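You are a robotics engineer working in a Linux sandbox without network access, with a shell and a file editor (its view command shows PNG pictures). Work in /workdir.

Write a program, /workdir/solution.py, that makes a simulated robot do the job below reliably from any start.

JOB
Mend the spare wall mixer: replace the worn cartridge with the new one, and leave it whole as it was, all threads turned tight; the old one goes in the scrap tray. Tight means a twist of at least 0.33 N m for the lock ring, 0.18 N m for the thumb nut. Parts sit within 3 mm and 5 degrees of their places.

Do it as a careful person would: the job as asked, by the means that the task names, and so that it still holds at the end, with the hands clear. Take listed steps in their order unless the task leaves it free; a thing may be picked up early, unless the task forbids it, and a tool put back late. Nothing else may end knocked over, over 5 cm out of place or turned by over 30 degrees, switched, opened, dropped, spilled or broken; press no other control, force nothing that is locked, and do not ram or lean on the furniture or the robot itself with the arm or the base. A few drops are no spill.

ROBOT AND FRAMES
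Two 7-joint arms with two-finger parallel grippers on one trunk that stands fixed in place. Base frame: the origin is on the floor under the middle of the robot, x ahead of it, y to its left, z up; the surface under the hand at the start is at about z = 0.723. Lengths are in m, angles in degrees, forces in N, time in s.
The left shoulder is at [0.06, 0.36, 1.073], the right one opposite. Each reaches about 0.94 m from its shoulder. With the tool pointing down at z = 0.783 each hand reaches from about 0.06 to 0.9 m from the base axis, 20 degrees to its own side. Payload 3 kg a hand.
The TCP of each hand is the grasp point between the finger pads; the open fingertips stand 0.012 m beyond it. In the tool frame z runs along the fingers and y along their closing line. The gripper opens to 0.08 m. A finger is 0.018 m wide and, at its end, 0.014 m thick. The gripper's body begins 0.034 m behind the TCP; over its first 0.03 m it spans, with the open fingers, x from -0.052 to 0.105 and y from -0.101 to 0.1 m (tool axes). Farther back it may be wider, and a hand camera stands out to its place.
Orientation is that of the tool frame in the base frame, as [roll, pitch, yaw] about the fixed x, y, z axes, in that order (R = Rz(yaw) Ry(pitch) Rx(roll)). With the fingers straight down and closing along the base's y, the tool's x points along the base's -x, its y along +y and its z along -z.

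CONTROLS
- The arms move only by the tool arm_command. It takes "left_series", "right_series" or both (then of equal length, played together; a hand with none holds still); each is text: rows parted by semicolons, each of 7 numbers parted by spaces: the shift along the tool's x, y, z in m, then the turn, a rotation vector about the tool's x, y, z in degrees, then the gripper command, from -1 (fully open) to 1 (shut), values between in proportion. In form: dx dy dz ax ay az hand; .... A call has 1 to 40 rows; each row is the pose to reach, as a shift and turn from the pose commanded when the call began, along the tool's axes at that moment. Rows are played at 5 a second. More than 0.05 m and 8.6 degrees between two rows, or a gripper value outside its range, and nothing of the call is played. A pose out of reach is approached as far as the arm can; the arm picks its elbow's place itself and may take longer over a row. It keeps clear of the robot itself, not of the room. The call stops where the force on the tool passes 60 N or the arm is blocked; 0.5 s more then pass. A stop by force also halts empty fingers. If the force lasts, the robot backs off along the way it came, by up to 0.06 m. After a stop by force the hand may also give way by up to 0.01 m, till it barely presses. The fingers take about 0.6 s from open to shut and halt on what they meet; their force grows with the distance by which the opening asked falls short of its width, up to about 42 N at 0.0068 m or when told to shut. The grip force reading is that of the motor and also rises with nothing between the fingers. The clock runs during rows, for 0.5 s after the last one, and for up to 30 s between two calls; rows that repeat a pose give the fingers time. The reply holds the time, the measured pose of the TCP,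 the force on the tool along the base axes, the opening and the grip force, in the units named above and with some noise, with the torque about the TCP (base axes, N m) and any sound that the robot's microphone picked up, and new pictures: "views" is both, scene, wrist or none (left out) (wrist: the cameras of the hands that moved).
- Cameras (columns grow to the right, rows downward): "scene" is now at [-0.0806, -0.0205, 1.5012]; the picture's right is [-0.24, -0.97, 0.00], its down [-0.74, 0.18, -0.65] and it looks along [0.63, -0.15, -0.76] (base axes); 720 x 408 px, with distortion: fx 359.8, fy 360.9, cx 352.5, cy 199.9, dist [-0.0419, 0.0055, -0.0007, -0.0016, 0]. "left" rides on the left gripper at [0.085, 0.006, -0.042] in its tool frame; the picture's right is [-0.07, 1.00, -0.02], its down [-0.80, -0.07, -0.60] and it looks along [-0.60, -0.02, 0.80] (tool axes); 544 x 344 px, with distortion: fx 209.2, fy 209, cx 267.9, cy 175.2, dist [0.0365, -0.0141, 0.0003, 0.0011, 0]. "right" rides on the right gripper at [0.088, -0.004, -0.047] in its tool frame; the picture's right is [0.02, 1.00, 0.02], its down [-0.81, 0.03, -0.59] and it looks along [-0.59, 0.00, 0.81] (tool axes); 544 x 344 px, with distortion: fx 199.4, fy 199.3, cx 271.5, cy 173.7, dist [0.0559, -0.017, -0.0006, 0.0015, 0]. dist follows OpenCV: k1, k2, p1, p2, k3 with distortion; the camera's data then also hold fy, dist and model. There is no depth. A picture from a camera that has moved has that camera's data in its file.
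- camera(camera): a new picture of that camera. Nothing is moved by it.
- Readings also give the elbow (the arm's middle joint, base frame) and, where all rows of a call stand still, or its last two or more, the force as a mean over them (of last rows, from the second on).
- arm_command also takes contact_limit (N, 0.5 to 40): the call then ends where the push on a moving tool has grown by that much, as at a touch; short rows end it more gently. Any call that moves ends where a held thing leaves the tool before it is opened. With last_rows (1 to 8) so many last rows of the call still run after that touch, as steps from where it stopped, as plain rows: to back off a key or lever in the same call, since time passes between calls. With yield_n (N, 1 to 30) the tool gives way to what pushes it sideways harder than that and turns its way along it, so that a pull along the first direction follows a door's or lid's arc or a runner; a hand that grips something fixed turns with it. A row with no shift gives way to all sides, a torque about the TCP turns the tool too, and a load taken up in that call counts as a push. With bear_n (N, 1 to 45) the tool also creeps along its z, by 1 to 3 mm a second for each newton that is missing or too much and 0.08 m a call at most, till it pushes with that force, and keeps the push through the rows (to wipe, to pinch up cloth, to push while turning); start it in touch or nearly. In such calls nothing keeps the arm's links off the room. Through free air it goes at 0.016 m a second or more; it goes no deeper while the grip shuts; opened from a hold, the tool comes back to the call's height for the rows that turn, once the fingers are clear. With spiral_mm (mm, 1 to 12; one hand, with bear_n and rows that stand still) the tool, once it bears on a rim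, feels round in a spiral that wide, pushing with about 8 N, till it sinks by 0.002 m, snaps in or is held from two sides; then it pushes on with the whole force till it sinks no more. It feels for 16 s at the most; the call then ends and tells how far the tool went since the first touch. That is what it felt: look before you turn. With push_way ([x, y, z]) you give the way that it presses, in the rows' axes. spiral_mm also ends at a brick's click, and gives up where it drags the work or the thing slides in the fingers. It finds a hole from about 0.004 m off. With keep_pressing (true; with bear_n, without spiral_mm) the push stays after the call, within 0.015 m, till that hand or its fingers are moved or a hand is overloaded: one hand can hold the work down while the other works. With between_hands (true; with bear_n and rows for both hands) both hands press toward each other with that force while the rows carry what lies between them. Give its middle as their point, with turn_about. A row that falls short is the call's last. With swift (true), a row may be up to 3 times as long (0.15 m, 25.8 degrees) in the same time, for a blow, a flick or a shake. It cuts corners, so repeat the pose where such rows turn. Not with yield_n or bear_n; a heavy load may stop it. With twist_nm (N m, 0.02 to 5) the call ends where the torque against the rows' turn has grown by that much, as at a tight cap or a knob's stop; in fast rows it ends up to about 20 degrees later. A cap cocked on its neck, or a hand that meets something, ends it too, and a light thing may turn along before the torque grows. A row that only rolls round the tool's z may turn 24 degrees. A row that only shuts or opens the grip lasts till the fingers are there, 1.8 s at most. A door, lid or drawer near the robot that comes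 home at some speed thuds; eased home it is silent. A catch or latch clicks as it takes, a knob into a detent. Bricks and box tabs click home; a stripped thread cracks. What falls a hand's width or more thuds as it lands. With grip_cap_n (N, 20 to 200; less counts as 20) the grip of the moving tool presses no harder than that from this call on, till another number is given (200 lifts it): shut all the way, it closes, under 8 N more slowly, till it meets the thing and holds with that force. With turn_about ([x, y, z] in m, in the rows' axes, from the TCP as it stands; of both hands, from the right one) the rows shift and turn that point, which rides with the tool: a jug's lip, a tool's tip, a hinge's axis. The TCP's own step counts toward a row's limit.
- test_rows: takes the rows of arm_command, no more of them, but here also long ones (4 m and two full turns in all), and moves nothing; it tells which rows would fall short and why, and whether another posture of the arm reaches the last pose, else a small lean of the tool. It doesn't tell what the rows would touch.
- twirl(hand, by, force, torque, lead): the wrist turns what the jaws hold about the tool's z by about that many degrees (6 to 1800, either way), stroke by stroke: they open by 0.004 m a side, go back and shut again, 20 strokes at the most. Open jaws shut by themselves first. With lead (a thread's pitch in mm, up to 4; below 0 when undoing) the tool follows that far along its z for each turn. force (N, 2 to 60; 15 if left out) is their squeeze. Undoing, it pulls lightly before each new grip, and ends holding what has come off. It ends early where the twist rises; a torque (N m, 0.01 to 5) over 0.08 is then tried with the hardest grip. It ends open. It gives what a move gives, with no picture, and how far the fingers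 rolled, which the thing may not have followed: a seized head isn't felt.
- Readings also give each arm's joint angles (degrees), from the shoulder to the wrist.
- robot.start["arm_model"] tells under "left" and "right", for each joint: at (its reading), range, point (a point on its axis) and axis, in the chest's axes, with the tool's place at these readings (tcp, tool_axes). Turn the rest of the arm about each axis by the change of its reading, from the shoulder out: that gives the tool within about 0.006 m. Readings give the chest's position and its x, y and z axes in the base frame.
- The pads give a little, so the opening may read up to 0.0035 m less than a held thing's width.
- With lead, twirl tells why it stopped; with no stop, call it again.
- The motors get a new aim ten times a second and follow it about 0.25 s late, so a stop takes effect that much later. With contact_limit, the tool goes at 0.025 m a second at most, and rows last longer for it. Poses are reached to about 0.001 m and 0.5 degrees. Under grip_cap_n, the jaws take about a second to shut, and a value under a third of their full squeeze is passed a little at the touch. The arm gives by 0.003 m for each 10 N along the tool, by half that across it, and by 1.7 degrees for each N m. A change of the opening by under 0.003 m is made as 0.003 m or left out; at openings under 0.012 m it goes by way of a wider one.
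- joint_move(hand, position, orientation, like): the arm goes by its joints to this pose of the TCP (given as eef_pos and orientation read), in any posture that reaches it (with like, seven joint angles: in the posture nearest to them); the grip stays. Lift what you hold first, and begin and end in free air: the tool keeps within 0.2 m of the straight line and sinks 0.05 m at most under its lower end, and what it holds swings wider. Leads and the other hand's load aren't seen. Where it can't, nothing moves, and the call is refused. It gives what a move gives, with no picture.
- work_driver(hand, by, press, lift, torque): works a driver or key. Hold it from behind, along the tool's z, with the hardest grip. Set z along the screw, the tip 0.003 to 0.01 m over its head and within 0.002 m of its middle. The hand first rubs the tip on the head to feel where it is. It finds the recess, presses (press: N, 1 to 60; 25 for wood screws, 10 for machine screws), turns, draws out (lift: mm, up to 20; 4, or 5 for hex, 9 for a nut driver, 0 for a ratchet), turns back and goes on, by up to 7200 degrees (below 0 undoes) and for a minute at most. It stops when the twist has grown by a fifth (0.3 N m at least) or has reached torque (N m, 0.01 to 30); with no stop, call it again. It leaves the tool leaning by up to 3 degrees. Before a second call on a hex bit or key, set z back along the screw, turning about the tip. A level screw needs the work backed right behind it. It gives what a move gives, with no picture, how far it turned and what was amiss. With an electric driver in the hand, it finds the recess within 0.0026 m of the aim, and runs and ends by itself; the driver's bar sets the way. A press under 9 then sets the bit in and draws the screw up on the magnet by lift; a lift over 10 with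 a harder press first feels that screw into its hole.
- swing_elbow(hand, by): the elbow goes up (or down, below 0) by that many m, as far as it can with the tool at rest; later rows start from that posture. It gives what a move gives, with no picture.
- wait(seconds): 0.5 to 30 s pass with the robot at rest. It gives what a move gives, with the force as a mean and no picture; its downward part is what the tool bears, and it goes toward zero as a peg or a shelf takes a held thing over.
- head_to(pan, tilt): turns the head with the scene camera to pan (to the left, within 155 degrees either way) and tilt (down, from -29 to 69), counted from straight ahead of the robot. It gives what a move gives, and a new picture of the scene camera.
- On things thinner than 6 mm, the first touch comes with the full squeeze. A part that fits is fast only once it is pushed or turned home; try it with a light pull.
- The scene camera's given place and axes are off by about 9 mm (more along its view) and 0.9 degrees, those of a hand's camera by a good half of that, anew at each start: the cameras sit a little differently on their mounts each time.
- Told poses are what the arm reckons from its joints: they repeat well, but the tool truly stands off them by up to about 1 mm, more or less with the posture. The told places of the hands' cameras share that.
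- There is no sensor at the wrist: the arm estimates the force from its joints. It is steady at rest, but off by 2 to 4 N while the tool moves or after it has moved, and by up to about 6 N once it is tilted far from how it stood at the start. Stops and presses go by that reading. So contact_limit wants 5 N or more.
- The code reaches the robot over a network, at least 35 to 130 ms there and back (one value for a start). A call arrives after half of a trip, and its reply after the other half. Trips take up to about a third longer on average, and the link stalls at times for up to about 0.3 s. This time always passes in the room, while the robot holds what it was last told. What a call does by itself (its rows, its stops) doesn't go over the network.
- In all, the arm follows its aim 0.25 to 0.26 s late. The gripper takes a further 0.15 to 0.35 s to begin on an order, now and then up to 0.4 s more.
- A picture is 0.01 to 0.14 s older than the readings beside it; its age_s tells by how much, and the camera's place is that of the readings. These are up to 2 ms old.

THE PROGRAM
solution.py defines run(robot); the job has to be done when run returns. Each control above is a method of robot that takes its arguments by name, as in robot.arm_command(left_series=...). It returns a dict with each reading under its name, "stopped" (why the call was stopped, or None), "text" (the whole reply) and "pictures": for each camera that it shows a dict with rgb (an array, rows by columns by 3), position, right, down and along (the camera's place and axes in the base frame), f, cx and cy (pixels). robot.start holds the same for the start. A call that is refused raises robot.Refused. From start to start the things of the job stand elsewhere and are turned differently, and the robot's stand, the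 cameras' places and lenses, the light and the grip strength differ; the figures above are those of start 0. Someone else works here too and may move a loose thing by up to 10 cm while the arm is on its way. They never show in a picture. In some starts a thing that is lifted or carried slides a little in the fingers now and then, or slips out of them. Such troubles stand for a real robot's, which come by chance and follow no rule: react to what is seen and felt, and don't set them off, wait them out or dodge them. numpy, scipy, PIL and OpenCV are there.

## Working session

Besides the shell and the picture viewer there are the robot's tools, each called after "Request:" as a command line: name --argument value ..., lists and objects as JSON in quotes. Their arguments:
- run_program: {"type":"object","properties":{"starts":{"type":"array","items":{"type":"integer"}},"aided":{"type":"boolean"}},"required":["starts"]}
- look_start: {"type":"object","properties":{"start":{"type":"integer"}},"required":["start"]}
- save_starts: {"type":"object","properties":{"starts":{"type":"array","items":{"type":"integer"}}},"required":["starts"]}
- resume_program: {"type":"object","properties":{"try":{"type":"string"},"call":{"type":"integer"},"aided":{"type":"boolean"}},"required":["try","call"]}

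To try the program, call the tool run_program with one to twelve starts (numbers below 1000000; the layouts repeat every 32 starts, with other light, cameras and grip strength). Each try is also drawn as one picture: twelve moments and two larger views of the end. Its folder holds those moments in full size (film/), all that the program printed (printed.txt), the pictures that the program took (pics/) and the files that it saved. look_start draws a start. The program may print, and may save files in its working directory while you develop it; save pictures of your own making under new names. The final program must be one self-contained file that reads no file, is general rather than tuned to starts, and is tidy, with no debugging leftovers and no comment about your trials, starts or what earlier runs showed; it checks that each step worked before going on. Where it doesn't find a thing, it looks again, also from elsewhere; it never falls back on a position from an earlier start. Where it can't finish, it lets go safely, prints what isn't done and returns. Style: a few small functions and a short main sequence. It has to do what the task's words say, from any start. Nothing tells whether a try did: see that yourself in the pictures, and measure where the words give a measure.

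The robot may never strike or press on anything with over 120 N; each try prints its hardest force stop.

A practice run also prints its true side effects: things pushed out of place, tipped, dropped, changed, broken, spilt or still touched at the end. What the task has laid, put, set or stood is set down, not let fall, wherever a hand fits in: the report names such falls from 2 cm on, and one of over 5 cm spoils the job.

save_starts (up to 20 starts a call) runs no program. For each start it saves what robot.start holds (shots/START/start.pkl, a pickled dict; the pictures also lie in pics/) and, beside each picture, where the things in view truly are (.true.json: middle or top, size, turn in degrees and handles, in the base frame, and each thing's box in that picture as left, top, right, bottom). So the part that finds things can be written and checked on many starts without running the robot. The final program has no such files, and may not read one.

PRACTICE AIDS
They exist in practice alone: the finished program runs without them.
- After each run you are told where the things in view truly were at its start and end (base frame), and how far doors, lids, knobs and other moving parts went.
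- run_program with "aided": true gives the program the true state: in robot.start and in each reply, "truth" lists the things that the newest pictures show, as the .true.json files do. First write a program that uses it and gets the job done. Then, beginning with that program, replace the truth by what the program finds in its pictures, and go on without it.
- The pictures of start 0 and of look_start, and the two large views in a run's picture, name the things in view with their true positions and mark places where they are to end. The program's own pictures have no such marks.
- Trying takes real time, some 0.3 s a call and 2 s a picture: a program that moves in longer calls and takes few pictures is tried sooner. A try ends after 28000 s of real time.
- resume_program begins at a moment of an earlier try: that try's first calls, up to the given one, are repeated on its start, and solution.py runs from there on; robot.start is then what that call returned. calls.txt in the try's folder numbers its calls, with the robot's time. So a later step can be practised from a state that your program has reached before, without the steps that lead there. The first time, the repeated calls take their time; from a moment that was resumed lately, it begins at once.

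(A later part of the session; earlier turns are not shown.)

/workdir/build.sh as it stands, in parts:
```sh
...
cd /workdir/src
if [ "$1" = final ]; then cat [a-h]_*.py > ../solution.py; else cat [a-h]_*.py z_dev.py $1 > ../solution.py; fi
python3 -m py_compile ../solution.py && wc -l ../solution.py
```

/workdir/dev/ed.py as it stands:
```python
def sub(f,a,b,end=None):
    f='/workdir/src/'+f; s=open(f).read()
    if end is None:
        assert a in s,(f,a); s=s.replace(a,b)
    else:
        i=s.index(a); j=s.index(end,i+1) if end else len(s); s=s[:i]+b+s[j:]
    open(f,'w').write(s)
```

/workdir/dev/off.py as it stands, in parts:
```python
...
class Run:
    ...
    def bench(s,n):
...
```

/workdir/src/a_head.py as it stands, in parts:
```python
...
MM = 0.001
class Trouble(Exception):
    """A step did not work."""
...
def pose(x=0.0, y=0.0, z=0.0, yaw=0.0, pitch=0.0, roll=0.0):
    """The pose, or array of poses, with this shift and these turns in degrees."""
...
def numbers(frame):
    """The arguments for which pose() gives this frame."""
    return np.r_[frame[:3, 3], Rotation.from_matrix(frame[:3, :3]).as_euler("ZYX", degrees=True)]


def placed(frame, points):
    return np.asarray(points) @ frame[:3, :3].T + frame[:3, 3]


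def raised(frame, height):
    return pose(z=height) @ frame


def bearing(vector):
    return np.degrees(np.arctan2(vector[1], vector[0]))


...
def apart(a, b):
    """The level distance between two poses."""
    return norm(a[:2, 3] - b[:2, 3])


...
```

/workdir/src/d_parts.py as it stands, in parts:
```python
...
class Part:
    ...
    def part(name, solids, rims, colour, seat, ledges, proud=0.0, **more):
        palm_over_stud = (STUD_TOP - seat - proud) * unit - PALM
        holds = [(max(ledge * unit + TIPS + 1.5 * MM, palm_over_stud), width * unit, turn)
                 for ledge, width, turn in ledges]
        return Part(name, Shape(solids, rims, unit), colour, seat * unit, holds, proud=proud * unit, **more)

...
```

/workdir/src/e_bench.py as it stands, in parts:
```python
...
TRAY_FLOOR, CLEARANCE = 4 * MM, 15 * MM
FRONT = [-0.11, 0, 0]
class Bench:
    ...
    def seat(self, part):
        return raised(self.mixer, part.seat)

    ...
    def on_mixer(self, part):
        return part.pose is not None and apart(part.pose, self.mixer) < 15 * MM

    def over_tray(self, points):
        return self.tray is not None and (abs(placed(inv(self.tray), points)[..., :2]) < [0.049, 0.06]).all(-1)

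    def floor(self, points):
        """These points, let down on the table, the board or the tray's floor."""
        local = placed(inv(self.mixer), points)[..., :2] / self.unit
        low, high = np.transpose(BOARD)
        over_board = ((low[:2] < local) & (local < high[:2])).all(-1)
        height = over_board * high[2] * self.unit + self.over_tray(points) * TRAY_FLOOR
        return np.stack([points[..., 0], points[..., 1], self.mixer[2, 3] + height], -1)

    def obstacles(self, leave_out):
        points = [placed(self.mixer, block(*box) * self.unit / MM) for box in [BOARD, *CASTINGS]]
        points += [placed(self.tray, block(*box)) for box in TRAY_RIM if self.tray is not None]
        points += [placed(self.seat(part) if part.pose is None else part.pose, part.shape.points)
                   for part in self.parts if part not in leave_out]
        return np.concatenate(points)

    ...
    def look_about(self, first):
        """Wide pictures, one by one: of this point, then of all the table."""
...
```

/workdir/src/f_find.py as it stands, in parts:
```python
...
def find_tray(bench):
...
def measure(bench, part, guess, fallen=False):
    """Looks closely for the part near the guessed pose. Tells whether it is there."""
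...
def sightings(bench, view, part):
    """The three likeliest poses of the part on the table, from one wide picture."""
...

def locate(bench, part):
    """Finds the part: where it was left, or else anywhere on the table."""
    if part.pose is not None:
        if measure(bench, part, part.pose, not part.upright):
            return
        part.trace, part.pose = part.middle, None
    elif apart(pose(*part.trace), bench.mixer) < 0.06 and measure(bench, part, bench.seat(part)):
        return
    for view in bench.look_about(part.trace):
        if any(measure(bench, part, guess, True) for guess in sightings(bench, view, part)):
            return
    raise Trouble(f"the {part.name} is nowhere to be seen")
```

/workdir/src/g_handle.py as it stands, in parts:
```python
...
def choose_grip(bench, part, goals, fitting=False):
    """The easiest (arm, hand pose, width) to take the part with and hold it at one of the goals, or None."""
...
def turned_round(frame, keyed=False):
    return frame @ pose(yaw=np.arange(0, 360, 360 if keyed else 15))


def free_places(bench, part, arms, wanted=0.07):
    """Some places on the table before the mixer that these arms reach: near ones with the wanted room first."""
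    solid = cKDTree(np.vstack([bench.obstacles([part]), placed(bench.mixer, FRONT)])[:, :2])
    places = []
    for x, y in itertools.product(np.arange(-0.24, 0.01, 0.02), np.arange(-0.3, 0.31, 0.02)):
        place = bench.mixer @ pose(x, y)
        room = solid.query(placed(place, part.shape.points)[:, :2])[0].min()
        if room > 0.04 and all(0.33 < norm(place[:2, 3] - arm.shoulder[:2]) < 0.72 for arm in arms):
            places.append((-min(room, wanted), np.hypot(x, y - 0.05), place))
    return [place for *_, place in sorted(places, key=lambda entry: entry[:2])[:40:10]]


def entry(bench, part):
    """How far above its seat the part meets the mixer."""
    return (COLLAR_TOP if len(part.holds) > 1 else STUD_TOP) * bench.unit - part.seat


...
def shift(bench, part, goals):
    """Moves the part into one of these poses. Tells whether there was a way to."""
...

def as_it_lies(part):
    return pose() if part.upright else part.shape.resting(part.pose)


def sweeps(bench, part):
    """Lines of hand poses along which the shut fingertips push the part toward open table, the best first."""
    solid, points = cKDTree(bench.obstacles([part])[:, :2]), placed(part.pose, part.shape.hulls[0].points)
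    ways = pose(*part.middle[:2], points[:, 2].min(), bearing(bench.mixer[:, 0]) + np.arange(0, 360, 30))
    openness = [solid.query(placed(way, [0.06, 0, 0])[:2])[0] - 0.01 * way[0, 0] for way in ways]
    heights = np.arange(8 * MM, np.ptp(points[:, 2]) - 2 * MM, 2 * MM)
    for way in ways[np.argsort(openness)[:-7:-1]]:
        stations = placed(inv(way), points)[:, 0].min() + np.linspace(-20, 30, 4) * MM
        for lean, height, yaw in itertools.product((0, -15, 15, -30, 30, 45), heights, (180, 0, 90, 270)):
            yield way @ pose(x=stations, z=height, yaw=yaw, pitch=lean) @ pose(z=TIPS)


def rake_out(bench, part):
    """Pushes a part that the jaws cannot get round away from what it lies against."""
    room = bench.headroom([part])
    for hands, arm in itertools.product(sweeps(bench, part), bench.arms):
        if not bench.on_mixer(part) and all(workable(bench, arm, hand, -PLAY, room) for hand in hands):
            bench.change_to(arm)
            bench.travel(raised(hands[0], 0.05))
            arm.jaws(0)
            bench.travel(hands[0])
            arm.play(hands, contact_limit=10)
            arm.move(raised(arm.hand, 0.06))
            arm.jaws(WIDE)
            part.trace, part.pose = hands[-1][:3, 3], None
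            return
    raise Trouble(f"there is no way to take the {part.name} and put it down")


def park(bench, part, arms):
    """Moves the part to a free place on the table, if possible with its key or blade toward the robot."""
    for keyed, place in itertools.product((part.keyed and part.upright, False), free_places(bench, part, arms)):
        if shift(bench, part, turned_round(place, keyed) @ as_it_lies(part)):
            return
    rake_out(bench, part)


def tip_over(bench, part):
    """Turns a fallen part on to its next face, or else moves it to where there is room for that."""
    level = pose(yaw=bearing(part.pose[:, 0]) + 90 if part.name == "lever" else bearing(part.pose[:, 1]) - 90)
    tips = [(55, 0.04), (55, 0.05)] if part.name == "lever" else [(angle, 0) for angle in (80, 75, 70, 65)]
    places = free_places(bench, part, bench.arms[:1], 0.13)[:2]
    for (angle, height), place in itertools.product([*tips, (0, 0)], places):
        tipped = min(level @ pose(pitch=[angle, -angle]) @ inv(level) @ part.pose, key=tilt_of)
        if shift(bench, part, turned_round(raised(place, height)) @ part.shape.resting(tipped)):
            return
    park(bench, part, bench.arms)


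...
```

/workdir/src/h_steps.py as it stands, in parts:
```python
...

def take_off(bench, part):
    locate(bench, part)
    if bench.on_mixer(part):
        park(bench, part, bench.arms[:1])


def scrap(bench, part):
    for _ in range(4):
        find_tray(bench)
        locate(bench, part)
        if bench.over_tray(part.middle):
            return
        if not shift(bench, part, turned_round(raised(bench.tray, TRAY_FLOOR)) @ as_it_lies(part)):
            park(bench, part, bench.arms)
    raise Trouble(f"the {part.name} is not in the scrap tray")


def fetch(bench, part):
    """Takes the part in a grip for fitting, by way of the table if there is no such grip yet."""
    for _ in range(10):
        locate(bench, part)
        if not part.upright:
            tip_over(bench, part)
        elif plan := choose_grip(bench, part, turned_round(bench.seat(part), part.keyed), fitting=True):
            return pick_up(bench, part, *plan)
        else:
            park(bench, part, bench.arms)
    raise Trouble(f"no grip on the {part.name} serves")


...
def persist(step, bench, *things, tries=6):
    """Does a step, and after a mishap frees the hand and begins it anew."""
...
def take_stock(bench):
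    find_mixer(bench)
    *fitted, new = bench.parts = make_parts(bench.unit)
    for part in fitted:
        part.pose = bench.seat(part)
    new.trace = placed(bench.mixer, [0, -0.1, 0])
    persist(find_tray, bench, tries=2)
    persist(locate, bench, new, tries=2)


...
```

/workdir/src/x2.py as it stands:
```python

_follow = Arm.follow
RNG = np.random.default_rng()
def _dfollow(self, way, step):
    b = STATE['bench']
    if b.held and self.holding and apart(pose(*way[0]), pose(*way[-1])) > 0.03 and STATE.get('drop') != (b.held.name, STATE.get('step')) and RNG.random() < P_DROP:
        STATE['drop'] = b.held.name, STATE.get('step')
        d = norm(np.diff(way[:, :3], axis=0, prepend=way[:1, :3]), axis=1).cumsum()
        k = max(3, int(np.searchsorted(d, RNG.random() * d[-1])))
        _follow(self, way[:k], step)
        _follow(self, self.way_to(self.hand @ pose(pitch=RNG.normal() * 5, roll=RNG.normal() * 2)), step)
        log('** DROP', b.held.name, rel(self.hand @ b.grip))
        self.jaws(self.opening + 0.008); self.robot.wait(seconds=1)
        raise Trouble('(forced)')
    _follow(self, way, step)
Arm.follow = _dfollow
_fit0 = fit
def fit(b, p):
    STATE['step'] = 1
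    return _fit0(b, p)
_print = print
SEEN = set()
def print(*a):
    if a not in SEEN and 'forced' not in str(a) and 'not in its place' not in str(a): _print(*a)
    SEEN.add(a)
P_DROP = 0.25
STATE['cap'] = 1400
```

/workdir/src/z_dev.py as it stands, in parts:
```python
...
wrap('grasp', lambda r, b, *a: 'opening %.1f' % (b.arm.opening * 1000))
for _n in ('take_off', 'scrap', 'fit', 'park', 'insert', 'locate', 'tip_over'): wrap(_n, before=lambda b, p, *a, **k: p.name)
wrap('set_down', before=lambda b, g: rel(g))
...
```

```bash
cd /workdir && W=170 dev/lg 028_start0 245 300; echo; W=170 dev/lg 028_start15 225 275
```

```text
 246 611.3 . wait {'seconds': 1} z 356.4 open 79.9 F [-0.6, 1.0, 0.2] 
 246 611.3 !! set_down (forced)
 246 611.3 !! scrap (forced)
 248 613.4 . {6} z 142.0 open 25.9 F [-1.6, 1.1, -0.5] 
 252 618.9 scrap worn cartridge
 254 621.2 spot_tray -> [610.1 -296.1 724.1 -5.7] true [[0.615, -0.297, 0.737], -96.0] 
 261 633.8 measure -> False 
 265 643.2 . {12} z 115.5 open 79.9 F [0.3, -0.4, 0.0] 
 272 655.6 . {12} z 86.3 open 79.9 F [0.3, -0.4, -1.1] 
 274 656.5 FIT worn cartridge x3 0.29 at [-68.4 -7.1 13. -173.5 90. 0. ] tilt 90 TRUE@274 [-104.3 -9.1 -8.1] yaw 1 tilt 86 
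 274 656.5 FIT worn cartridge x3 0.34 at [-68.6 -7.5 11.9 -175.8 85.2 0. ] tilt 85 TRUE@274 [-104.3 -9.1 -8.1] yaw 1 tilt 86 
 274 656.5 measure -> MEASURED worn cartridge [-68.4 -7.1 13. -173.5 90. 0. ] tilt 90 TRUE@274 [-104.3 -9.1 -8.1] yaw 1 tilt 86 
 274 656.5 choose_grip -> None 
 274 656.5 park worn cartridge
 274 656.5 choose_grip -> None 
 274 656.5 choose_grip -> None 
 274 656.5 choose_grip -> None 
 274 656.5 choose_grip -> None 
 274 656.5 choose_grip -> None 
 274 656.5 choose_grip -> None 
 274 656.5 choose_grip -> None 
 274 656.5 choose_grip -> None 
 274 656.5 !! park there is no way to take the worn cartridge and put it down
 274 656.5 !! scrap there is no way to take the worn cartridge and put it down
 276 661.5 . {6} z 85.3 open 79.9 F [0.2, -0.2, -1.3] 
 280 667.4 scrap worn cartridge
 282 670.4 spot_tray -> [610.4 -296.4 724.1 -5.5] true [[0.615, -0.297, 0.737], -96.0] 
 284 675.0 . {12} z 95.9 open 79.9 F [-0.2, -0.2, -0.2] 
 290 683.9 . {12} z 97.4 open 79.9 F [-0.1, 0.5, 0.0] 
 294 689.4 . {12} z 87.2 open 79.9 F [-0.4, 0.1, -0.8] 
 296 690.2 FIT worn cartridge x3 0.29 at [-68.2 -6.2 14.8 -173.7 90. 0. ] tilt 90 TRUE@296 [-104.3 -9.1 -8.1] yaw 1 tilt 86 
 296 690.2 FIT worn cartridge x3 0.32 at [-68.4 -7.4 11.9 -175.8 85.1 0. ] tilt 85 TRUE@296 [-104.3 -9.1 -8.1] yaw 1 tilt 86 
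 296 690.2 measure -> MEASURED worn cartridge [-68.2 -6.2 14.8 -173.7 90. 0. ] tilt 90 TRUE@296 [-104.3 -9.1 -8.1] yaw 1 tilt 86 
 296 690.2 choose_grip -> None 
 296 690.2 park worn cartridge
 296 690.2 choose_grip -> None 
 296 690.2 choose_grip -> None 
 296 690.2 choose_grip -> None 
 296 690.2 choose_grip -> None 
 296 690.2 choose_grip -> None 
 296 690.2 choose_grip -> None 
 296 690.2 choose_grip -> None 
 296 690.2 choose_grip -> None 
 296 690.2 !! park there is no way to take the worn cartridge and put it down
 296 690.2 !! scrap there is no way to take the worn cartridge and put it down
 298 695.6 . {6} z 83.6 open 79.9 F [-0.1, 0.2, -0.9] 

 226 551.4 . {6} z 146.3 open 26.5 F [0.0, 0.5, 0.1] 
 230 556.7 scrap worn cartridge
 232 559.2 spot_tray -> [621.6 -122.2 724.6 -49.4] true [[0.621, -0.121, 0.739], -139.0] 
 239 571.1 FIT worn cartridge x3 0.13 at [9. 3.5 20.3 -78.9 0. 0. ] tilt 0 TRUE@238 [-162. 47.4 -4.6] yaw 119 tilt 90 
 239 571.1 measure -> False 
 243 582.8 . {12} z 70.6 open 79.7 F [-0.8, 1.0, 0.4] 
 250 593.1 FIT worn cartridge x3 0.32 at [-143.3 13.8 13.1 118.6 90. 0. ] tilt 90 TRUE@250 [-162. 47.4 -4.6] yaw 119 tilt 90 
 250 593.1 FIT worn cartridge x3 0.32 at [-143.3 13.8 13.1 118.6 89.9 0. ] tilt 90 TRUE@250 [-162. 47.4 -4.6] yaw 119 tilt 90 
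 250 593.1 measure -> MEASURED worn cartridge [-143.3 13.8 13.1 118.6 90. 0. ] tilt 90 TRUE@250 [-162. 47.4 -4.6] yaw 119 tilt 90 (3s)
 250 593.1 choose_grip -> None 
 250 593.1 park worn cartridge
 250 593.1 choose_grip -> None 
 250 593.1 choose_grip -> None 
 250 593.1 choose_grip -> None 
 250 593.1 choose_grip -> None 
 250 593.1 choose_grip -> None 
 250 593.1 choose_grip -> None 
 250 593.1 choose_grip -> None 
 250 593.1 choose_grip -> None 
 250 593.1 !! park there is no way to take the worn cartridge and put it down
 250 593.1 !! scrap there is no way to take the worn cartridge and put it down
 252 598.6 . {6} z 68.4 open 79.7 F [0.1, 1.8, 0.2] 
 256 604.0 scrap worn cartridge
 258 606.6 spot_tray -> [621.7 -122.1 724.6 -49.6] true [[0.621, -0.121, 0.739], -139.0] 
 260 611.5 . {12} z 70.6 open 79.6 F [-0.3, 0.7, -0.5] 
 267 621.9 FIT worn cartridge x3 0.32 at [-143.6 13.9 13.5 118.5 90. 0. ] tilt 90 TRUE@267 [-162. 47.4 -4.6] yaw 119 tilt 90 
 267 621.9 FIT worn cartridge x3 0.32 at [-143.6 13.9 13.5 118.5 90. 0. ] tilt 90 TRUE@267 [-162. 47.4 -4.6] yaw 119 tilt 90 
 267 621.9 measure -> MEASURED worn cartridge [-143.6 13.9 13.5 118.5 90. 0. ] tilt 90 TRUE@267 [-162. 47.4 -4.6] yaw 119 tilt 90 (3s)
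 267 621.9 choose_grip -> None 
 267 621.9 park worn cartridge
 267 621.9 choose_grip -> None 
 267 621.9 choose_grip -> None 
 267 621.9 choose_grip -> None 
 267 621.9 choose_grip -> None 
 267 621.9 choose_grip -> None 
 267 621.9 choose_grip -> None 
 267 621.9 choose_grip -> None 
 267 621.9 choose_grip -> None 
 267 621.9 !! park there is no way to take the worn cartridge and put it down
 267 621.9 !! scrap there is no way to take the worn cartridge and put it down
 269 627.5 . {6} z 67.9 open 79.6 F [0.0, 0.8, 1.1] 
 273 632.9 scrap worn cartridge
 275 635.5 spot_tray -> [621.4 -122.1 724.6 -49.4] true [[0.621, -0.121, 0.739], -139.0] 
```

```bash
cd /workdir && cat dev/mp.py dev/cl.py; W=170 dev/lg 028_start8 395 440
```

```text
import sys
from tools import *
# mp.py scale cols run:a:b ...
ims=[]; sc=float(sys.argv[1])
for spec in sys.argv[3:]:
    r,a,b=spec.split(':'); fs=picmap(glob.glob(f'/workdir/runs/{r}')[0])
    for k in sorted(fs):
        if int(a)<=k<=int(b):
            im=cv2.imread(fs[k])[...,::-1]
            if 'scene' not in fs[k]: im=im[::-1,::-1]
            else: im=cv2.resize(im,(544,344),interpolation=cv2.INTER_AREA)
            im=cv2.resize(im,None,fx=sc,fy=sc,interpolation=cv2.INTER_CUBIC if sc>=1 else cv2.INTER_AREA)
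            im=(255*(im/255.)**0.75).astype(np.uint8); cv2.putText(im,'%s %d'%(r,k),(3,14),0,0.5,(255,255,0),1); ims.append(im)
montage(ims,int(sys.argv[2]),'/workdir/dev/m1.png')
import pickle,sys
run,a,b=sys.argv[1],int(sys.argv[2]),int(sys.argv[3]); name=sys.argv[4] if len(sys.argv)>4 else '-'
for c in pickle.load(open(f'/workdir/runs/{run}/calls.pkl','rb')):
    if not a<=c[0]<=b: continue
    r=c[3]; h=c[2].get('hand') or c[2].get('camera') or ('left' if 'left_series' in c[2] else 'right')
    t=[(x.get('centre'),x.get('tilt'),x['yaw']) for x in r.get('truth') or [] if name in x['name']]
    print(c[0],r.get('time'),c[1][:5],h[0],*[r.get(h+k) for k in('_eef_pos','_orientation','_opening','_grasp_force','_wrist_force') if h+k in r],*t,*[l[:110] for l in r['text'].split('\n') if not l.startswith(('time','left_','right_','chest','head pan','left joints','right joints','taken'))])
 396 808.9 grasp -> opening 9.0 
 396 808.9 insert new cartridge
 400 817.9 ** DROP new cartridge [-61.1 -0.5 45.5 0.2 0.2 0.1]
 402 820.3 . wait {'seconds': 1} z 106.5 open 17.1 F [-1.2, -0.1, 0.3] 
 402 820.3 !! insert (forced)
 402 820.3 !! fit (forced)
 404 822.0 . {6} z 105.3 open 26.9 F [-1.5, 0.1, -0.1] 
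 408 827.0 fit new cartridge
 412 832.9 . {12} z 71.7 open 79.8 F [-1.1, -0.4, 0.3] 
 418 843.5 . {12} z 96.7 open 79.8 F [-1.0, 0.6, 0.1] 
 423 851.8 . {12} z 72.2 open 79.8 F [-0.9, 0.1, -0.1] 
 425 852.5 FIT new cartridge x3 0.34 at [-153.2 45.9 13.9 -61.3 90. 0. ] tilt 90 TRUE@425 [-134.2 10.5 -7.5] yaw 120 tilt 90 
 425 852.5 FIT new cartridge x3 0.35 at [-153.1 45.7 12.9 -61.4 88.6 0. ] tilt 89 TRUE@425 [-134.2 10.5 -7.5] yaw 120 tilt 90 
 425 852.5 measure -> MEASURED new cartridge [-153.2 45.9 13.9 -61.3 90. 0. ] tilt 90 TRUE@425 [-134.2 10.5 -7.5] yaw 120 tilt 90 (3s)
 425 852.5 tip_over new cartridge
 425 852.5 choose_grip -> None 
 425 852.5 choose_grip -> None 
 425 852.5 choose_grip -> None 
 425 852.5 choose_grip -> None 
 425 852.5 choose_grip -> None 
 425 852.5 choose_grip -> None 
 425 852.5 choose_grip -> None 
 425 852.5 choose_grip -> None 
 425 852.5 choose_grip -> None 
 425 852.5 choose_grip -> None 
 425 852.5 park new cartridge
 425 852.5 choose_grip -> None 
 425 852.5 choose_grip -> None 
 425 852.5 choose_grip -> None 
 425 852.5 choose_grip -> None 
 425 852.5 choose_grip -> None 
 425 852.5 choose_grip -> None 
 425 852.5 !! park there is no way to take the new cartridge and put it down
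 425 852.5 !! tip_over there is no way to take the new cartridge and put it down
 425 852.5 !! fit there is no way to take the new cartridge and put it down
 427 858.2 . {6} z 70.2 open 79.8 F [-0.2, 1.0, 0.1] 
 431 863.6 fit new cartridge
 439 877.4 . {12} z 72.1 open 79.8 F [-0.8, -0.2, 1.3] 
```

```bash
cd /workdir/dev && python3 mp.py 1 3 028_start0:266:274 028_start15:244:250 028_start8:419:425 && echo ok
```

```text
ok
```

View /workdir/dev/m1.png

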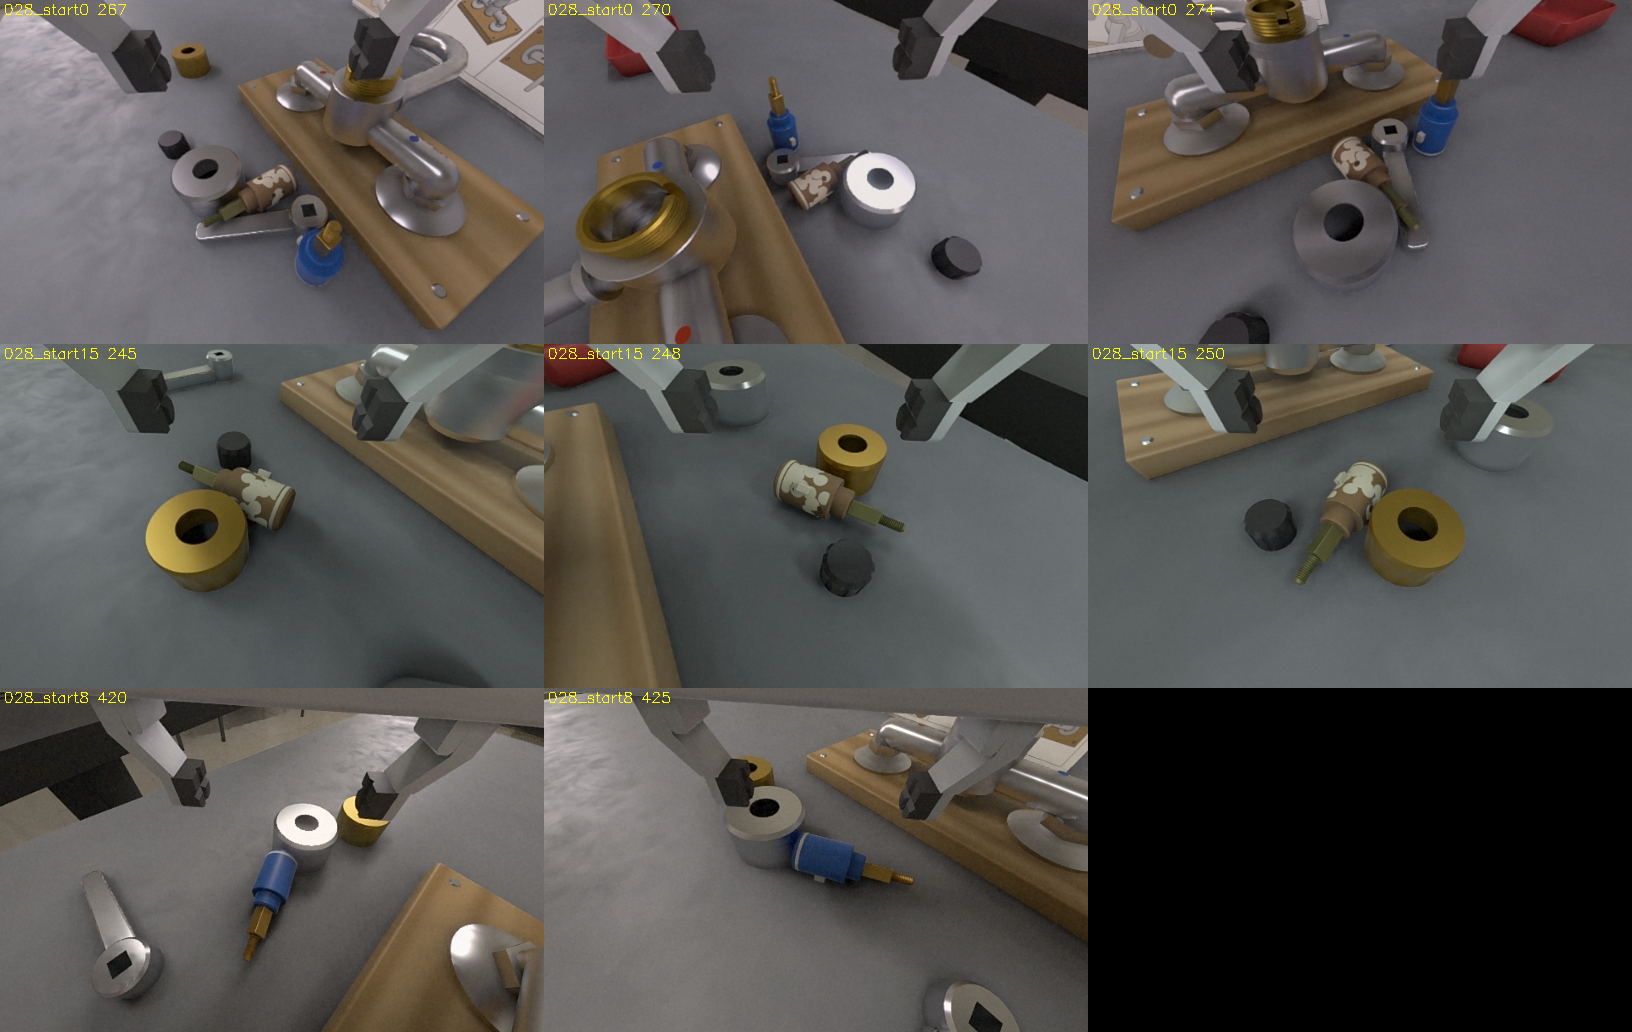

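```bash
cd /workdir/dev && cp -r ../src src_v2 && cat > /tmp/e.py <<'EOF'
from ed import sub
sub('g_handle.py','def free_places(','''def room_around(bench, part):
    """A function that tells how far the part is, in some pose, from all else and from the way to the mixer."""
    solid = cKDTree(np.vstack([bench.obstacles([part]), placed(bench.mixer, FRONT)])[:, :2])
    return lambda frame: solid.query(placed(frame, part.shape.points)[:, :2])[0].min()


def free_places(bench, part, arms, wanted=0.07):
    """Some places on the table before the mixer that these arms reach: near ones with the wanted room first."""
    room, places = room_around(bench, part), []
    for x, y in itertools.product(np.arange(-0.24, 0.01, 0.02), np.arange(-0.3, 0.31, 0.02)):
        place = bench.mixer @ pose(x, y)
        if all(0.33 < norm(place[:2, 3] - arm.shoulder[:2]) < 0.72 for arm in arms) and room(place) > 0.04:
            places.append((-min(room(place), wanted), np.hypot(x, y - 0.05), place))
    return [place for *_, place in sorted(places, key=lambda entry: entry[:2])[:40:10]]


''','def entry(')
sub('g_handle.py','def as_it_lies(','''def as_it_lies(part):
    """The pose in which the part rests evenly over the origin, on the face that it lies on now."""
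    points = placed(part.pose, part.shape.points)
    low, high = points.min(0), points.max(0)
    return pose() if part.upright else pose(*-(low + high)[:2] / 2, -low[2]) @ part.pose


def put_aside(bench, part, arms):
    """Moves the part to a free place, if possible with its key or blade toward the robot. Tells whether it could."""
    choices = itertools.product((part.keyed and part.upright, False), free_places(bench, part, arms))
    return any(shift(bench, part, turned_round(place, keyed) @ as_it_lies(part)) for keyed, place in choices)


def clear_around(bench, part, reach):
    """Puts aside one of the loose parts that lie this close to the part. Tells whether it could."""
    outline = cKDTree(placed(part.pose, part.shape.points))
    gaps = {other: outline.query(placed(other.pose, other.shape.points))[0].min()
            for other in bench.parts if other is not part and bench.on_table(other)}
    for other in sorted(gaps, key=gaps.get):
        if gaps[other] < reach:
            locate(bench, other)
            if put_aside(bench, other, bench.arms[:1]):
                return True
    return False


''','def sweeps(')
sub('g_handle.py','"""Pushes a part that the jaws cannot get round away from what it lies against."""','"""Pushes a part that the jaws cannot get round away from what it lies against. Tells whether it could."""')
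sub('g_handle.py','''            part.trace, part.pose = hands[-1][:3, 3], None
            return
''','''            part.trace, part.pose = hands[-1][:3, 3], None
            return True
    return False


def park(bench, part, arms):
    """Puts the part aside where these arms reach it, or else makes room to take it."""
    if not (put_aside(bench, part, arms) or clear_around(bench, part, 0.035)
            or rake_out(bench, part) or clear_around(bench, part, 0.12)):
        raise Trouble(f"there is no way to take the {part.name} and put it down")


''','def tip_over(')
sub('e_bench.py','''    def floor(self''','''    def on_table(self, part):
        return part.pose is not None and not self.on_mixer(part) and not self.over_tray(part.middle)

    def floor(self''')
sub('h_steps.py','def take_off(','''def take_off(bench, part):
    for _ in range(5):
        locate(bench, part)
        if room_around(bench, part)(part.pose) > 0.025:
            return
        park(bench, part, bench.arms[:1])
    if bench.on_mixer(part):
        raise Trouble(f"the {part.name} is still on the mixer")


def scrap(bench, part):
    for _ in range(6):
        find_tray(bench)
        locate(bench, part)
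        if bench.over_tray(part.middle):
            return
        lays = [lay for lay in turned_round(pose(z=TRAY_FLOOR)) @ as_it_lies(part)
                if abs(placed(lay, part.shape.points)[:, 0]).max() < 36 * MM]
        if not shift(bench, part, bench.tray @ lays):
            park(bench, part, bench.arms)
    raise Trouble(f"the {part.name} is not in the scrap tray")


''','def fetch(')
sub('f_find.py','''    elif apart(pose(*part.trace), bench.mixer) < 0.06 and measure(bench, part, bench.seat(part)):
        return
''','''    elif apart(pose(*part.trace), bench.mixer) < 0.06 and measure(bench, part, bench.seat(part)):
        return
    elif measure(bench, part, pose(*bench.floor(part.trace)), True):
        return
''')
EOF
python3 /tmp/e.py || (PYTHONPATH=. python3 /tmp/e.py)
cat > t_p.py <<'EOF'
from off import *
def _shift(b,p,goals):
    plan=choose_grip(b,p,goals)
    if plan: print('   shift',p.name,plan[0].name,numbers(inv(b.mixer)@plan[1]), 'to', numbers(inv(b.mixer)@goals[0])[:3])
    return bool(plan)
import off
off.shift=_shift; off.locate=lambda b,p:None
for r,n,k in [('028_start0',275,4),('028_start15',251,4),('028_start8',426,5)]:
    R=Run(r); b=R.bench(n); p=b.parts[k]; print(r,p.name)
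    print(put_aside(b,p,b.arms), clear_around(b,p,0.035))
    for q in b.parts:
        if q is not p: q.pose=raised(b.mixer,-0.2)
    lays=[lay for lay in turned_round(pose(z=TRAY_FLOOR)) @ as_it_lies(p) if abs(placed(lay, p.shape.points)[:, 0]).max() < 36 * MM]
    print(b.unit,len(lays),[(round(bearing(l[:,2])),bool(choose_grip(b,p,b.tray@[l]))) for l in lays])
EOF
python3 t_p.py
```

```text
028_start0 worn cartridge
   shift cover sleeve left [ -0.11   0.02   0.03 -30.   -10.     0.  ] to [-0.2   0.18  0.  ]
False True
0.0010075154389837199 14 [(-134, True), (-119, True), (-104, True), (-89, True), (-74, True), (-59, True), (-44, True), (46, True), (61, True), (76, False), (91, True), (106, True), (121, True), (136, True)]
028_start15 worn cartridge
   shift lock ring left [-0.19  0.02  0.03 15.    0.    0.  ] to [-0.   0.3  0. ]
False True
0.0010765765741655414 14 [(129, True), (-141, True), (-126, True), (-111, False), (-96, False), (-81, False), (-66, False), (-51, False), (39, True), (54, True), (69, False), (84, False), (99, False), (114, False)]
028_start8 new cartridge
   shift cover sleeve right [-0.15  0.07  0.04 60.    0.    0.  ] to [-0.24  0.22  0.  ]
False True
0.0011337882604078539 12 [(-76, False), (-61, False), (-46, False), (59, False), (74, False), (89, False), (104, False), (119, False), (134, False), (-121, False), (-106, False), (-91, False)]Traceback (most recent call last):
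  File "/tmp/e.py", line 1, in <module>
    from ed import sub
ModuleNotFoundError: No module named 'ed'
```

```bash
cd /workdir/dev && cat > e.py <<'EOF'
from ed import sub
sub('h_steps.py','< 36 * MM]','< 39 * MM]')
sub('f_find.py','def locate(','''def search(bench, part):
    """Looks for the part all over the table."""
    for view in bench.look_about(part.trace):
        if any(measure(bench, part, guess, True) for guess in sightings(bench, view, part)):
            return
    raise Trouble(f"the {part.name} is nowhere to be seen")


def locate(bench, part):
    """Finds the part: where it was left or lost, or else anywhere."""
    if part.pose is not None:
        if measure(bench, part, part.pose, not part.upright):
            return
        part.trace, part.pose = part.middle, None
    elif apart(pose(*part.trace), bench.mixer) < 0.06 and measure(bench, part, bench.seat(part)):
        return
    elif measure(bench, part, pose(*bench.floor(part.trace)), True):
        return
    search(bench, part)


''','')
sub('h_steps.py','persist(locate, bench, new, tries=2)','persist(search, bench, new, tries=2)')
sub('z_dev.py',"'locate', 'tip_over'","'locate', 'tip_over', 'search', 'clear_around', 'rake_out'")
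EOF
python3 e.py; sed -i 's/36 \* MM/39 * MM/' t_p.py; python3 t_p.py; cd ..; ./build.sh x2.py
```

```text
028_start0 worn cartridge
   shift cover sleeve left [ -0.11   0.02   0.03 -30.   -10.     0.  ] to [-0.2   0.18  0.  ]
False True
0.0010075154389837199 24 [(-179, True), (-164, True), (-149, True), (-134, True), (-119, True), (-104, True), (-89, True), (-74, True), (-59, True), (-44, True), (-29, True), (-14, True), (1, True), (16, True), (31, True), (46, True), (61, True), (76, False), (91, True), (106, True), (121, True), (136, True), (151, True), (166, True)]
028_start15 worn cartridge
   shift lock ring left [-0.19  0.02  0.03 15.    0.    0.  ] to [-0.   0.3  0. ]
False True
0.0010765765741655414 16 [(129, True), (144, True), (-141, True), (-126, True), (-111, False), (-96, False), (-81, False), (-66, False), (-51, False), (-36, False), (39, True), (54, True), (69, False), (84, False), (99, False), (114, False)]
028_start8 new cartridge
   shift cover sleeve right [-0.15  0.07  0.04 60.    0.    0.  ] to [-0.24  0.22  0.  ]
False True
0.0011337882604078539 12 [(-76, False), (-61, False), (-46, False), (59, False), (74, False), (89, False), (104, False), (119, False), (134, False), (-121, False), (-106, False), (-91, False)]
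1389 ../solution.py
```

Request:
run_program --starts '[0,1,2,7,8,15,17,19,22,24]' --aided true

```text
start 0: the program ran to its end; ended at 2730 s after 1404 calls; force stops 0; side effects: the hand isn't clear of mx nut; picture: runs/029_start0/film.png
truly, at the start (base frame, m): new cartridge middle [0.553, -0.01, 0.76], turned -176.0 degrees; cover sleeve middle [0.647, 0.049, 0.81], turned -96.0 degrees; mixer lever middle [0.612, 0.053, 0.837], turned -96.0 degrees; thumb nut middle [0.647, 0.049, 0.857], turned 34.0 degrees; scrap top [0.615, -0.297, 0.727], turned -96.0 degrees; scrap tray middle [0.615, -0.297, 0.737], turned -96.0 degrees
truly, at the end (base frame, m): new cartridge middle [0.645, 0.049, 0.822], turned -95.0 degrees; cover sleeve middle [0.647, 0.049, 0.81], turned -95.0 degrees; mixer lever middle [0.613, 0.053, 0.838], turned -97.0 degrees; thumb nut middle [0.647, 0.049, 0.856], turned 177.0 degrees; worn cartridge middle [0.609, -0.296, 0.764], turned -125.0 degrees; scrap top [0.615, -0.297, 0.727], turned -96.0 degrees; leaflet middle [0.955, 0.09, 0.849], turned -110.0 degrees; scrap tray middle [0.615, -0.297, 0.737], turned -96.0 degrees
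Setback: row 1 steps farther than a row can; nothing moved.
Setback: the part slipped out of the fingers.
Setback: the jaws did not close on the thumb nut.
                                  ^^^^^^^^^^^^^^^^^^^^^^^^^^^^^^^^^^^^
RuntimeError: too many calls

calls 1402 time 2729.9 cpu 120

start 1: the program ran to its end; ended at 2126 s after 1070 calls; force stops 0; side effects: none; picture: runs/029_start1/film.png
truly, at the start (base frame, m): new cartridge middle [0.764, -0.144, 0.767], turned -176.0 degrees; cover sleeve middle [0.711, 0.023, 0.823], turned -102.0 degrees; mixer lever middle [0.674, 0.031, 0.852], turned -102.0 degrees; thumb nut middle [0.711, 0.023, 0.876], turned 26.0 degrees; scrap top [0.588, -0.141, 0.73], turned 125.0 degrees; scrap tray middle [0.588, -0.141, 0.74], turned 125.0 degrees
truly, at the end (base frame, m): 
Setback: the fingers met something beside the lever.
Setback: there is no way to take the thumb nut and put it down.
The mixer is not mended: there is no way to take the thumb nut and put it down.
calls 1070 time 2126.1 cpu 208

start 2: the program ran to its end; ended at 1763 s after 898 calls; force stops 0; side effects: none; picture: runs/029_start2/film.png
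truly, at the start (base frame, m): new cartridge middle [0.681, -0.104, 0.763], turned -5.0 degrees; cover sleeve middle [0.674, 0.071, 0.813], turned -95.0 degrees; mixer lever middle [0.64, 0.074, 0.84], turned -95.0 degrees; thumb nut middle [0.674, 0.071, 0.859], turned -95.0 degrees; scrap top [0.649, -0.27, 0.73], turned -97.0 degrees; scrap tray middle [0.649, -0.27, 0.739], turned -97.0 degrees
truly, at the end (base frame, m): new cartridge middle [0.686, 0.092, 0.825], turned -56.0 degrees; mixer lever middle [0.507, 0.165, 0.736], turned -94.0 degrees; thumb nut middle [0.57, 0.042, 0.737], turned -8.0 degrees; worn cartridge middle [0.643, -0.269, 0.767], turned -127.0 degrees; scrap top [0.649, -0.27, 0.73], turned -97.0 degrees
Setback: the new cartridge is nowhere to be seen.
The mixer is not mended: the new cartridge is nowhere to be seen.
calls 898 time 1762.6 cpu 83

start 7: the program ran to its end; ended at 1964 s after 907 calls; force stops 0; side effects: none; picture: runs/029_start7/film.png
truly, at the start (base frame, m): new cartridge middle [0.648, -0.092, 0.761], turned -177.0 degrees; cover sleeve middle [0.692, 0.054, 0.813], turned -95.0 degrees; mixer lever middle [0.657, 0.057, 0.839], turned -95.0 degrees; thumb nut middle [0.692, 0.054, 0.861], turned 13.0 degrees; scrap top [0.674, -0.254, 0.728], turned -76.0 degrees; scrap tray middle [0.674, -0.254, 0.738], turned -76.0 degrees
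truly, at the end (base frame, m): cover sleeve middle [0.692, 0.053, 0.812], turned 113.0 degrees; mixer lever middle [0.658, 0.057, 0.84], turned -96.0 degrees; thumb nut middle [0.692, 0.054, 0.859], turned -10.0 degrees; worn cartridge middle [0.667, -0.257, 0.765], turned -91.0 degrees; scrap top [0.674, -0.254, 0.728], turned -76.0 degrees
The mixer is mended, and the worn cartridge is in the scrap tray.
calls 907 time 1963.8 cpu 219

start 8: the program ran to its end; ended at 1527 s after 692 calls; force stops 0; side effects: none; picture: runs/029_start8/film.png
truly, at the start (base frame, m): new cartridge middle [0.696, -0.317, 0.77], turned -172.0 degrees; cover sleeve middle [0.73, -0.136, 0.826], turned -105.0 degrees; mixer lever middle [0.693, -0.127, 0.857], turned -105.0 degrees; thumb nut middle [0.73, -0.136, 0.878], turned -105.0 degrees; scrap top [0.724, -0.425, 0.733], turned -100.0 degrees; scrap tray middle [0.724, -0.425, 0.742], turned -100.0 degrees
truly, at the end (base frame, m): new cartridge middle [0.728, -0.136, 0.839], turned -105.0 degrees; cover sleeve middle [0.731, -0.136, 0.826], turned -138.0 degrees; mixer lever middle [0.693, -0.126, 0.857], turned -106.0 degrees; thumb nut middle [0.73, -0.136, 0.878], turned -177.0 degrees; worn cartridge middle [0.72, -0.424, 0.774], turned -100.0 degrees; scrap top [0.724, -0.424, 0.733], turned -100.0 degrees
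The mixer is mended, and the worn cartridge is in the scrap tray.
calls 692 time 1527.0 cpu 83

start 15: the program ran to its end; ended at 2584 s after 1403 calls; force stops 0; side effects: none; picture: runs/029_start15/film.png
truly, at the start (base frame, m): new cartridge middle [0.733, 0.009, 0.764], turned -67.0 degrees; cover sleeve middle [0.622, 0.172, 0.818], turned -80.0 degrees; mixer lever middle [0.586, 0.165, 0.845], turned -80.0 degrees; thumb nut middle [0.622, 0.172, 0.869], turned 133.0 degrees; scrap top [0.621, -0.121, 0.729], turned -139.0 degrees; scrap tray middle [0.621, -0.121, 0.739], turned -139.0 degrees
truly, at the end (base frame, m): new cartridge middle [0.733, 0.009, 0.764], turned -67.0 degrees; cover sleeve middle [0.622, 0.172, 0.818], turned -80.0 degrees; mixer lever middle [0.586, 0.165, 0.845], turned -80.0 degrees; thumb nut middle [0.578, 0.165, 0.855], turned 144.0 degrees; scrap top [0.621, -0.121, 0.729], turned -139.0 degrees; scrap tray middle [0.621, -0.121, 0.739], turned -139.0 degrees
Setback: the thumb nut is nowhere to be seen.
Setback: row 1 steps farther than a row can; nothing moved.
                                  ^^^^^^^^^^^^^^^^^^^^^^^^^^^^^^^^^^^^
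RuntimeError: too many calls

calls 1402 time 2583.9 cpu 118

start 17: the program ran to its end; ended at 2706 s after 1402 calls; force stops 0; side effects: none; picture: runs/029_start17/film.png
truly, at the start (base frame, m): new cartridge middle [0.534, -0.05, 0.769], turned -109.0 degrees; cover sleeve middle [0.694, 0.078, 0.821], turned -100.0 degrees; mixer lever middle [0.658, 0.084, 0.85], turned -100.0 degrees; thumb nut middle [0.694, 0.078, 0.87], turned -12.0 degrees; scrap top [0.676, -0.234, 0.734], turned 124.0 degrees; scrap tray middle [0.676, -0.234, 0.744], turned 124.0 degrees
truly, at the end (base frame, m): new cartridge middle [0.693, 0.078, 0.833], turned -100.0 degrees; cover sleeve middle [0.736, 0.313, 0.747], turned -130.0 degrees; mixer lever middle [0.398, 0.098, 0.74], turned 29.0 degrees; lock ring middle [0.588, 0.198, 0.752], turned 166.0 degrees; thumb nut middle [0.572, 0.177, 0.739], turned -12.0 degrees; worn cartridge middle [0.672, -0.238, 0.746], turned 82.0 degrees; scrap top [0.677, -0.234, 0.734], turned 124.0 degrees; leaflet middle [1.017, 0.082, 0.858], turned -79.0 degrees; scrap tray middle [0.677, -0.234, 0.744], turned 124.0 degrees
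Setback: no grip on the lock ring serves.
                                  ^^^^^^^^^^^^^^^^^^^^^^^^^^^^^^^^^^^^
RuntimeError: too many calls

calls 1402 time 2706.0 cpu 431

start 19: the program ran to its end; ended at 2704 s after 1402 calls; force stops 1, the hardest at 60 N; side effects: the hand isn't clear of mx cartridge; picture: runs/029_start19/film.png
truly, at the start (base frame, m): new cartridge middle [0.62, -0.237, 0.755], turned -74.0 degrees; cover sleeve middle [0.728, -0.03, 0.805], turned -105.0 degrees; mixer lever middle [0.695, -0.021, 0.832], turned -105.0 degrees; thumb nut middle [0.728, -0.03, 0.852], turned 62.0 degrees; scrap top [0.652, -0.364, 0.722], turned -100.0 degrees; scrap tray middle [0.652, -0.364, 0.731], turned -100.0 degrees
truly, at the end (base frame, m): new cartridge middle [0.727, -0.029, 0.816], turned -104.0 degrees; cover sleeve middle [0.545, 0.058, 0.734], turned -104.0 degrees; mixer lever middle [0.54, -0.064, 0.728], turned -105.0 degrees; lock ring middle [0.583, -0.062, 0.741], turned -132.0 degrees; thumb nut middle [0.588, 0.163, 0.73], turned -73.0 degrees; scrap tray middle [0.652, -0.364, 0.731], turned -100.0 degrees; leaflet middle [1.064, -0.17, 0.853], turned -103.0 degrees
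Setback: the part slipped out of the fingers.
                                  ^^^^^^^^^^^^^^^^^^^^^^^^^^^^^^^^^^^^
RuntimeError: too many calls

calls 1402 time 2704.3 cpu 264

start 22: the program ran to its end; ended at 2840 s after 1402 calls; force stops 0; side effects: mx cover on the floor; picture: runs/029_start22/film.png
truly, at the start (base frame, m): new cartridge middle [0.787, -0.174, 0.752], turned 101.0 degrees; cover sleeve middle [0.743, 0.025, 0.803], turned -99.0 degrees; mixer lever middle [0.708, 0.03, 0.832], turned -99.0 degrees; thumb nut middle [0.743, 0.025, 0.851], turned -99.0 degrees; scrap top [0.702, -0.318, 0.718], turned -108.0 degrees; scrap tray middle [0.702, -0.318, 0.728], turned -108.0 degrees
truly, at the end (base frame, m): new cartridge middle [0.787, -0.174, 0.752], turned 101.0 degrees; cover sleeve middle [0.108, 0.24, 0.02], turned 178.0 degrees; mixer lever middle [0.723, 0.25, 0.724], turned -99.0 degrees; lock ring middle [0.743, 0.025, 0.803], turned 86.0 degrees; thumb nut middle [0.617, 0.126, 0.723], turned -99.0 degrees; worn cartridge middle [0.741, 0.025, 0.815], turned -99.0 degrees; scrap top [0.702, -0.318, 0.718], turned -108.0 degrees; leaflet middle [1.001, -0.083, 0.848], turned -110.0 degrees; scrap tray middle [0.702, -0.318, 0.728], turned -108.0 degrees
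Setback: the thumb nut did not come away.
Setback: the cover sleeve is nowhere to be seen.
                                  ^^^^^^^^^^^^^^^^^^^^^^^^^^^^^^^^^^^^
RuntimeError: too many calls

calls 1402 time 2840.0 cpu 345

start 24: the program ran to its end; ended at 1822 s after 929 calls; force stops 0; side effects: none; picture: runs/029_start24/film.png
truly, at the start (base frame, m): new cartridge middle [0.657, 0.033, 0.764], turned -43.0 degrees; cover sleeve middle [0.772, 0.154, 0.813], turned -94.0 degrees; mixer lever middle [0.738, 0.156, 0.838], turned -94.0 degrees; thumb nut middle [0.772, 0.154, 0.859], turned 57.0 degrees; scrap top [0.788, -0.1, 0.731], turned 53.0 degrees; scrap tray middle [0.788, -0.1, 0.741], turned 53.0 degrees
truly, at the end (base frame, m): cover sleeve middle [0.771, 0.155, 0.813], turned 167.0 degrees; mixer lever middle [0.738, 0.156, 0.838], turned -93.0 degrees; thumb nut middle [0.686, 0.197, 0.739], turned 156.0 degrees; worn cartridge middle [0.781, -0.096, 0.767], turned -97.0 degrees; scrap top [0.788, -0.1, 0.731], turned 53.0 degrees
Setback: the thumb nut did not come away.
Setback: there is no way to take the thumb nut and put it down.
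The mixer is not mended: there is no way to take the thumb nut and put it down.
calls 929 time 1822.0 cpu 124
```

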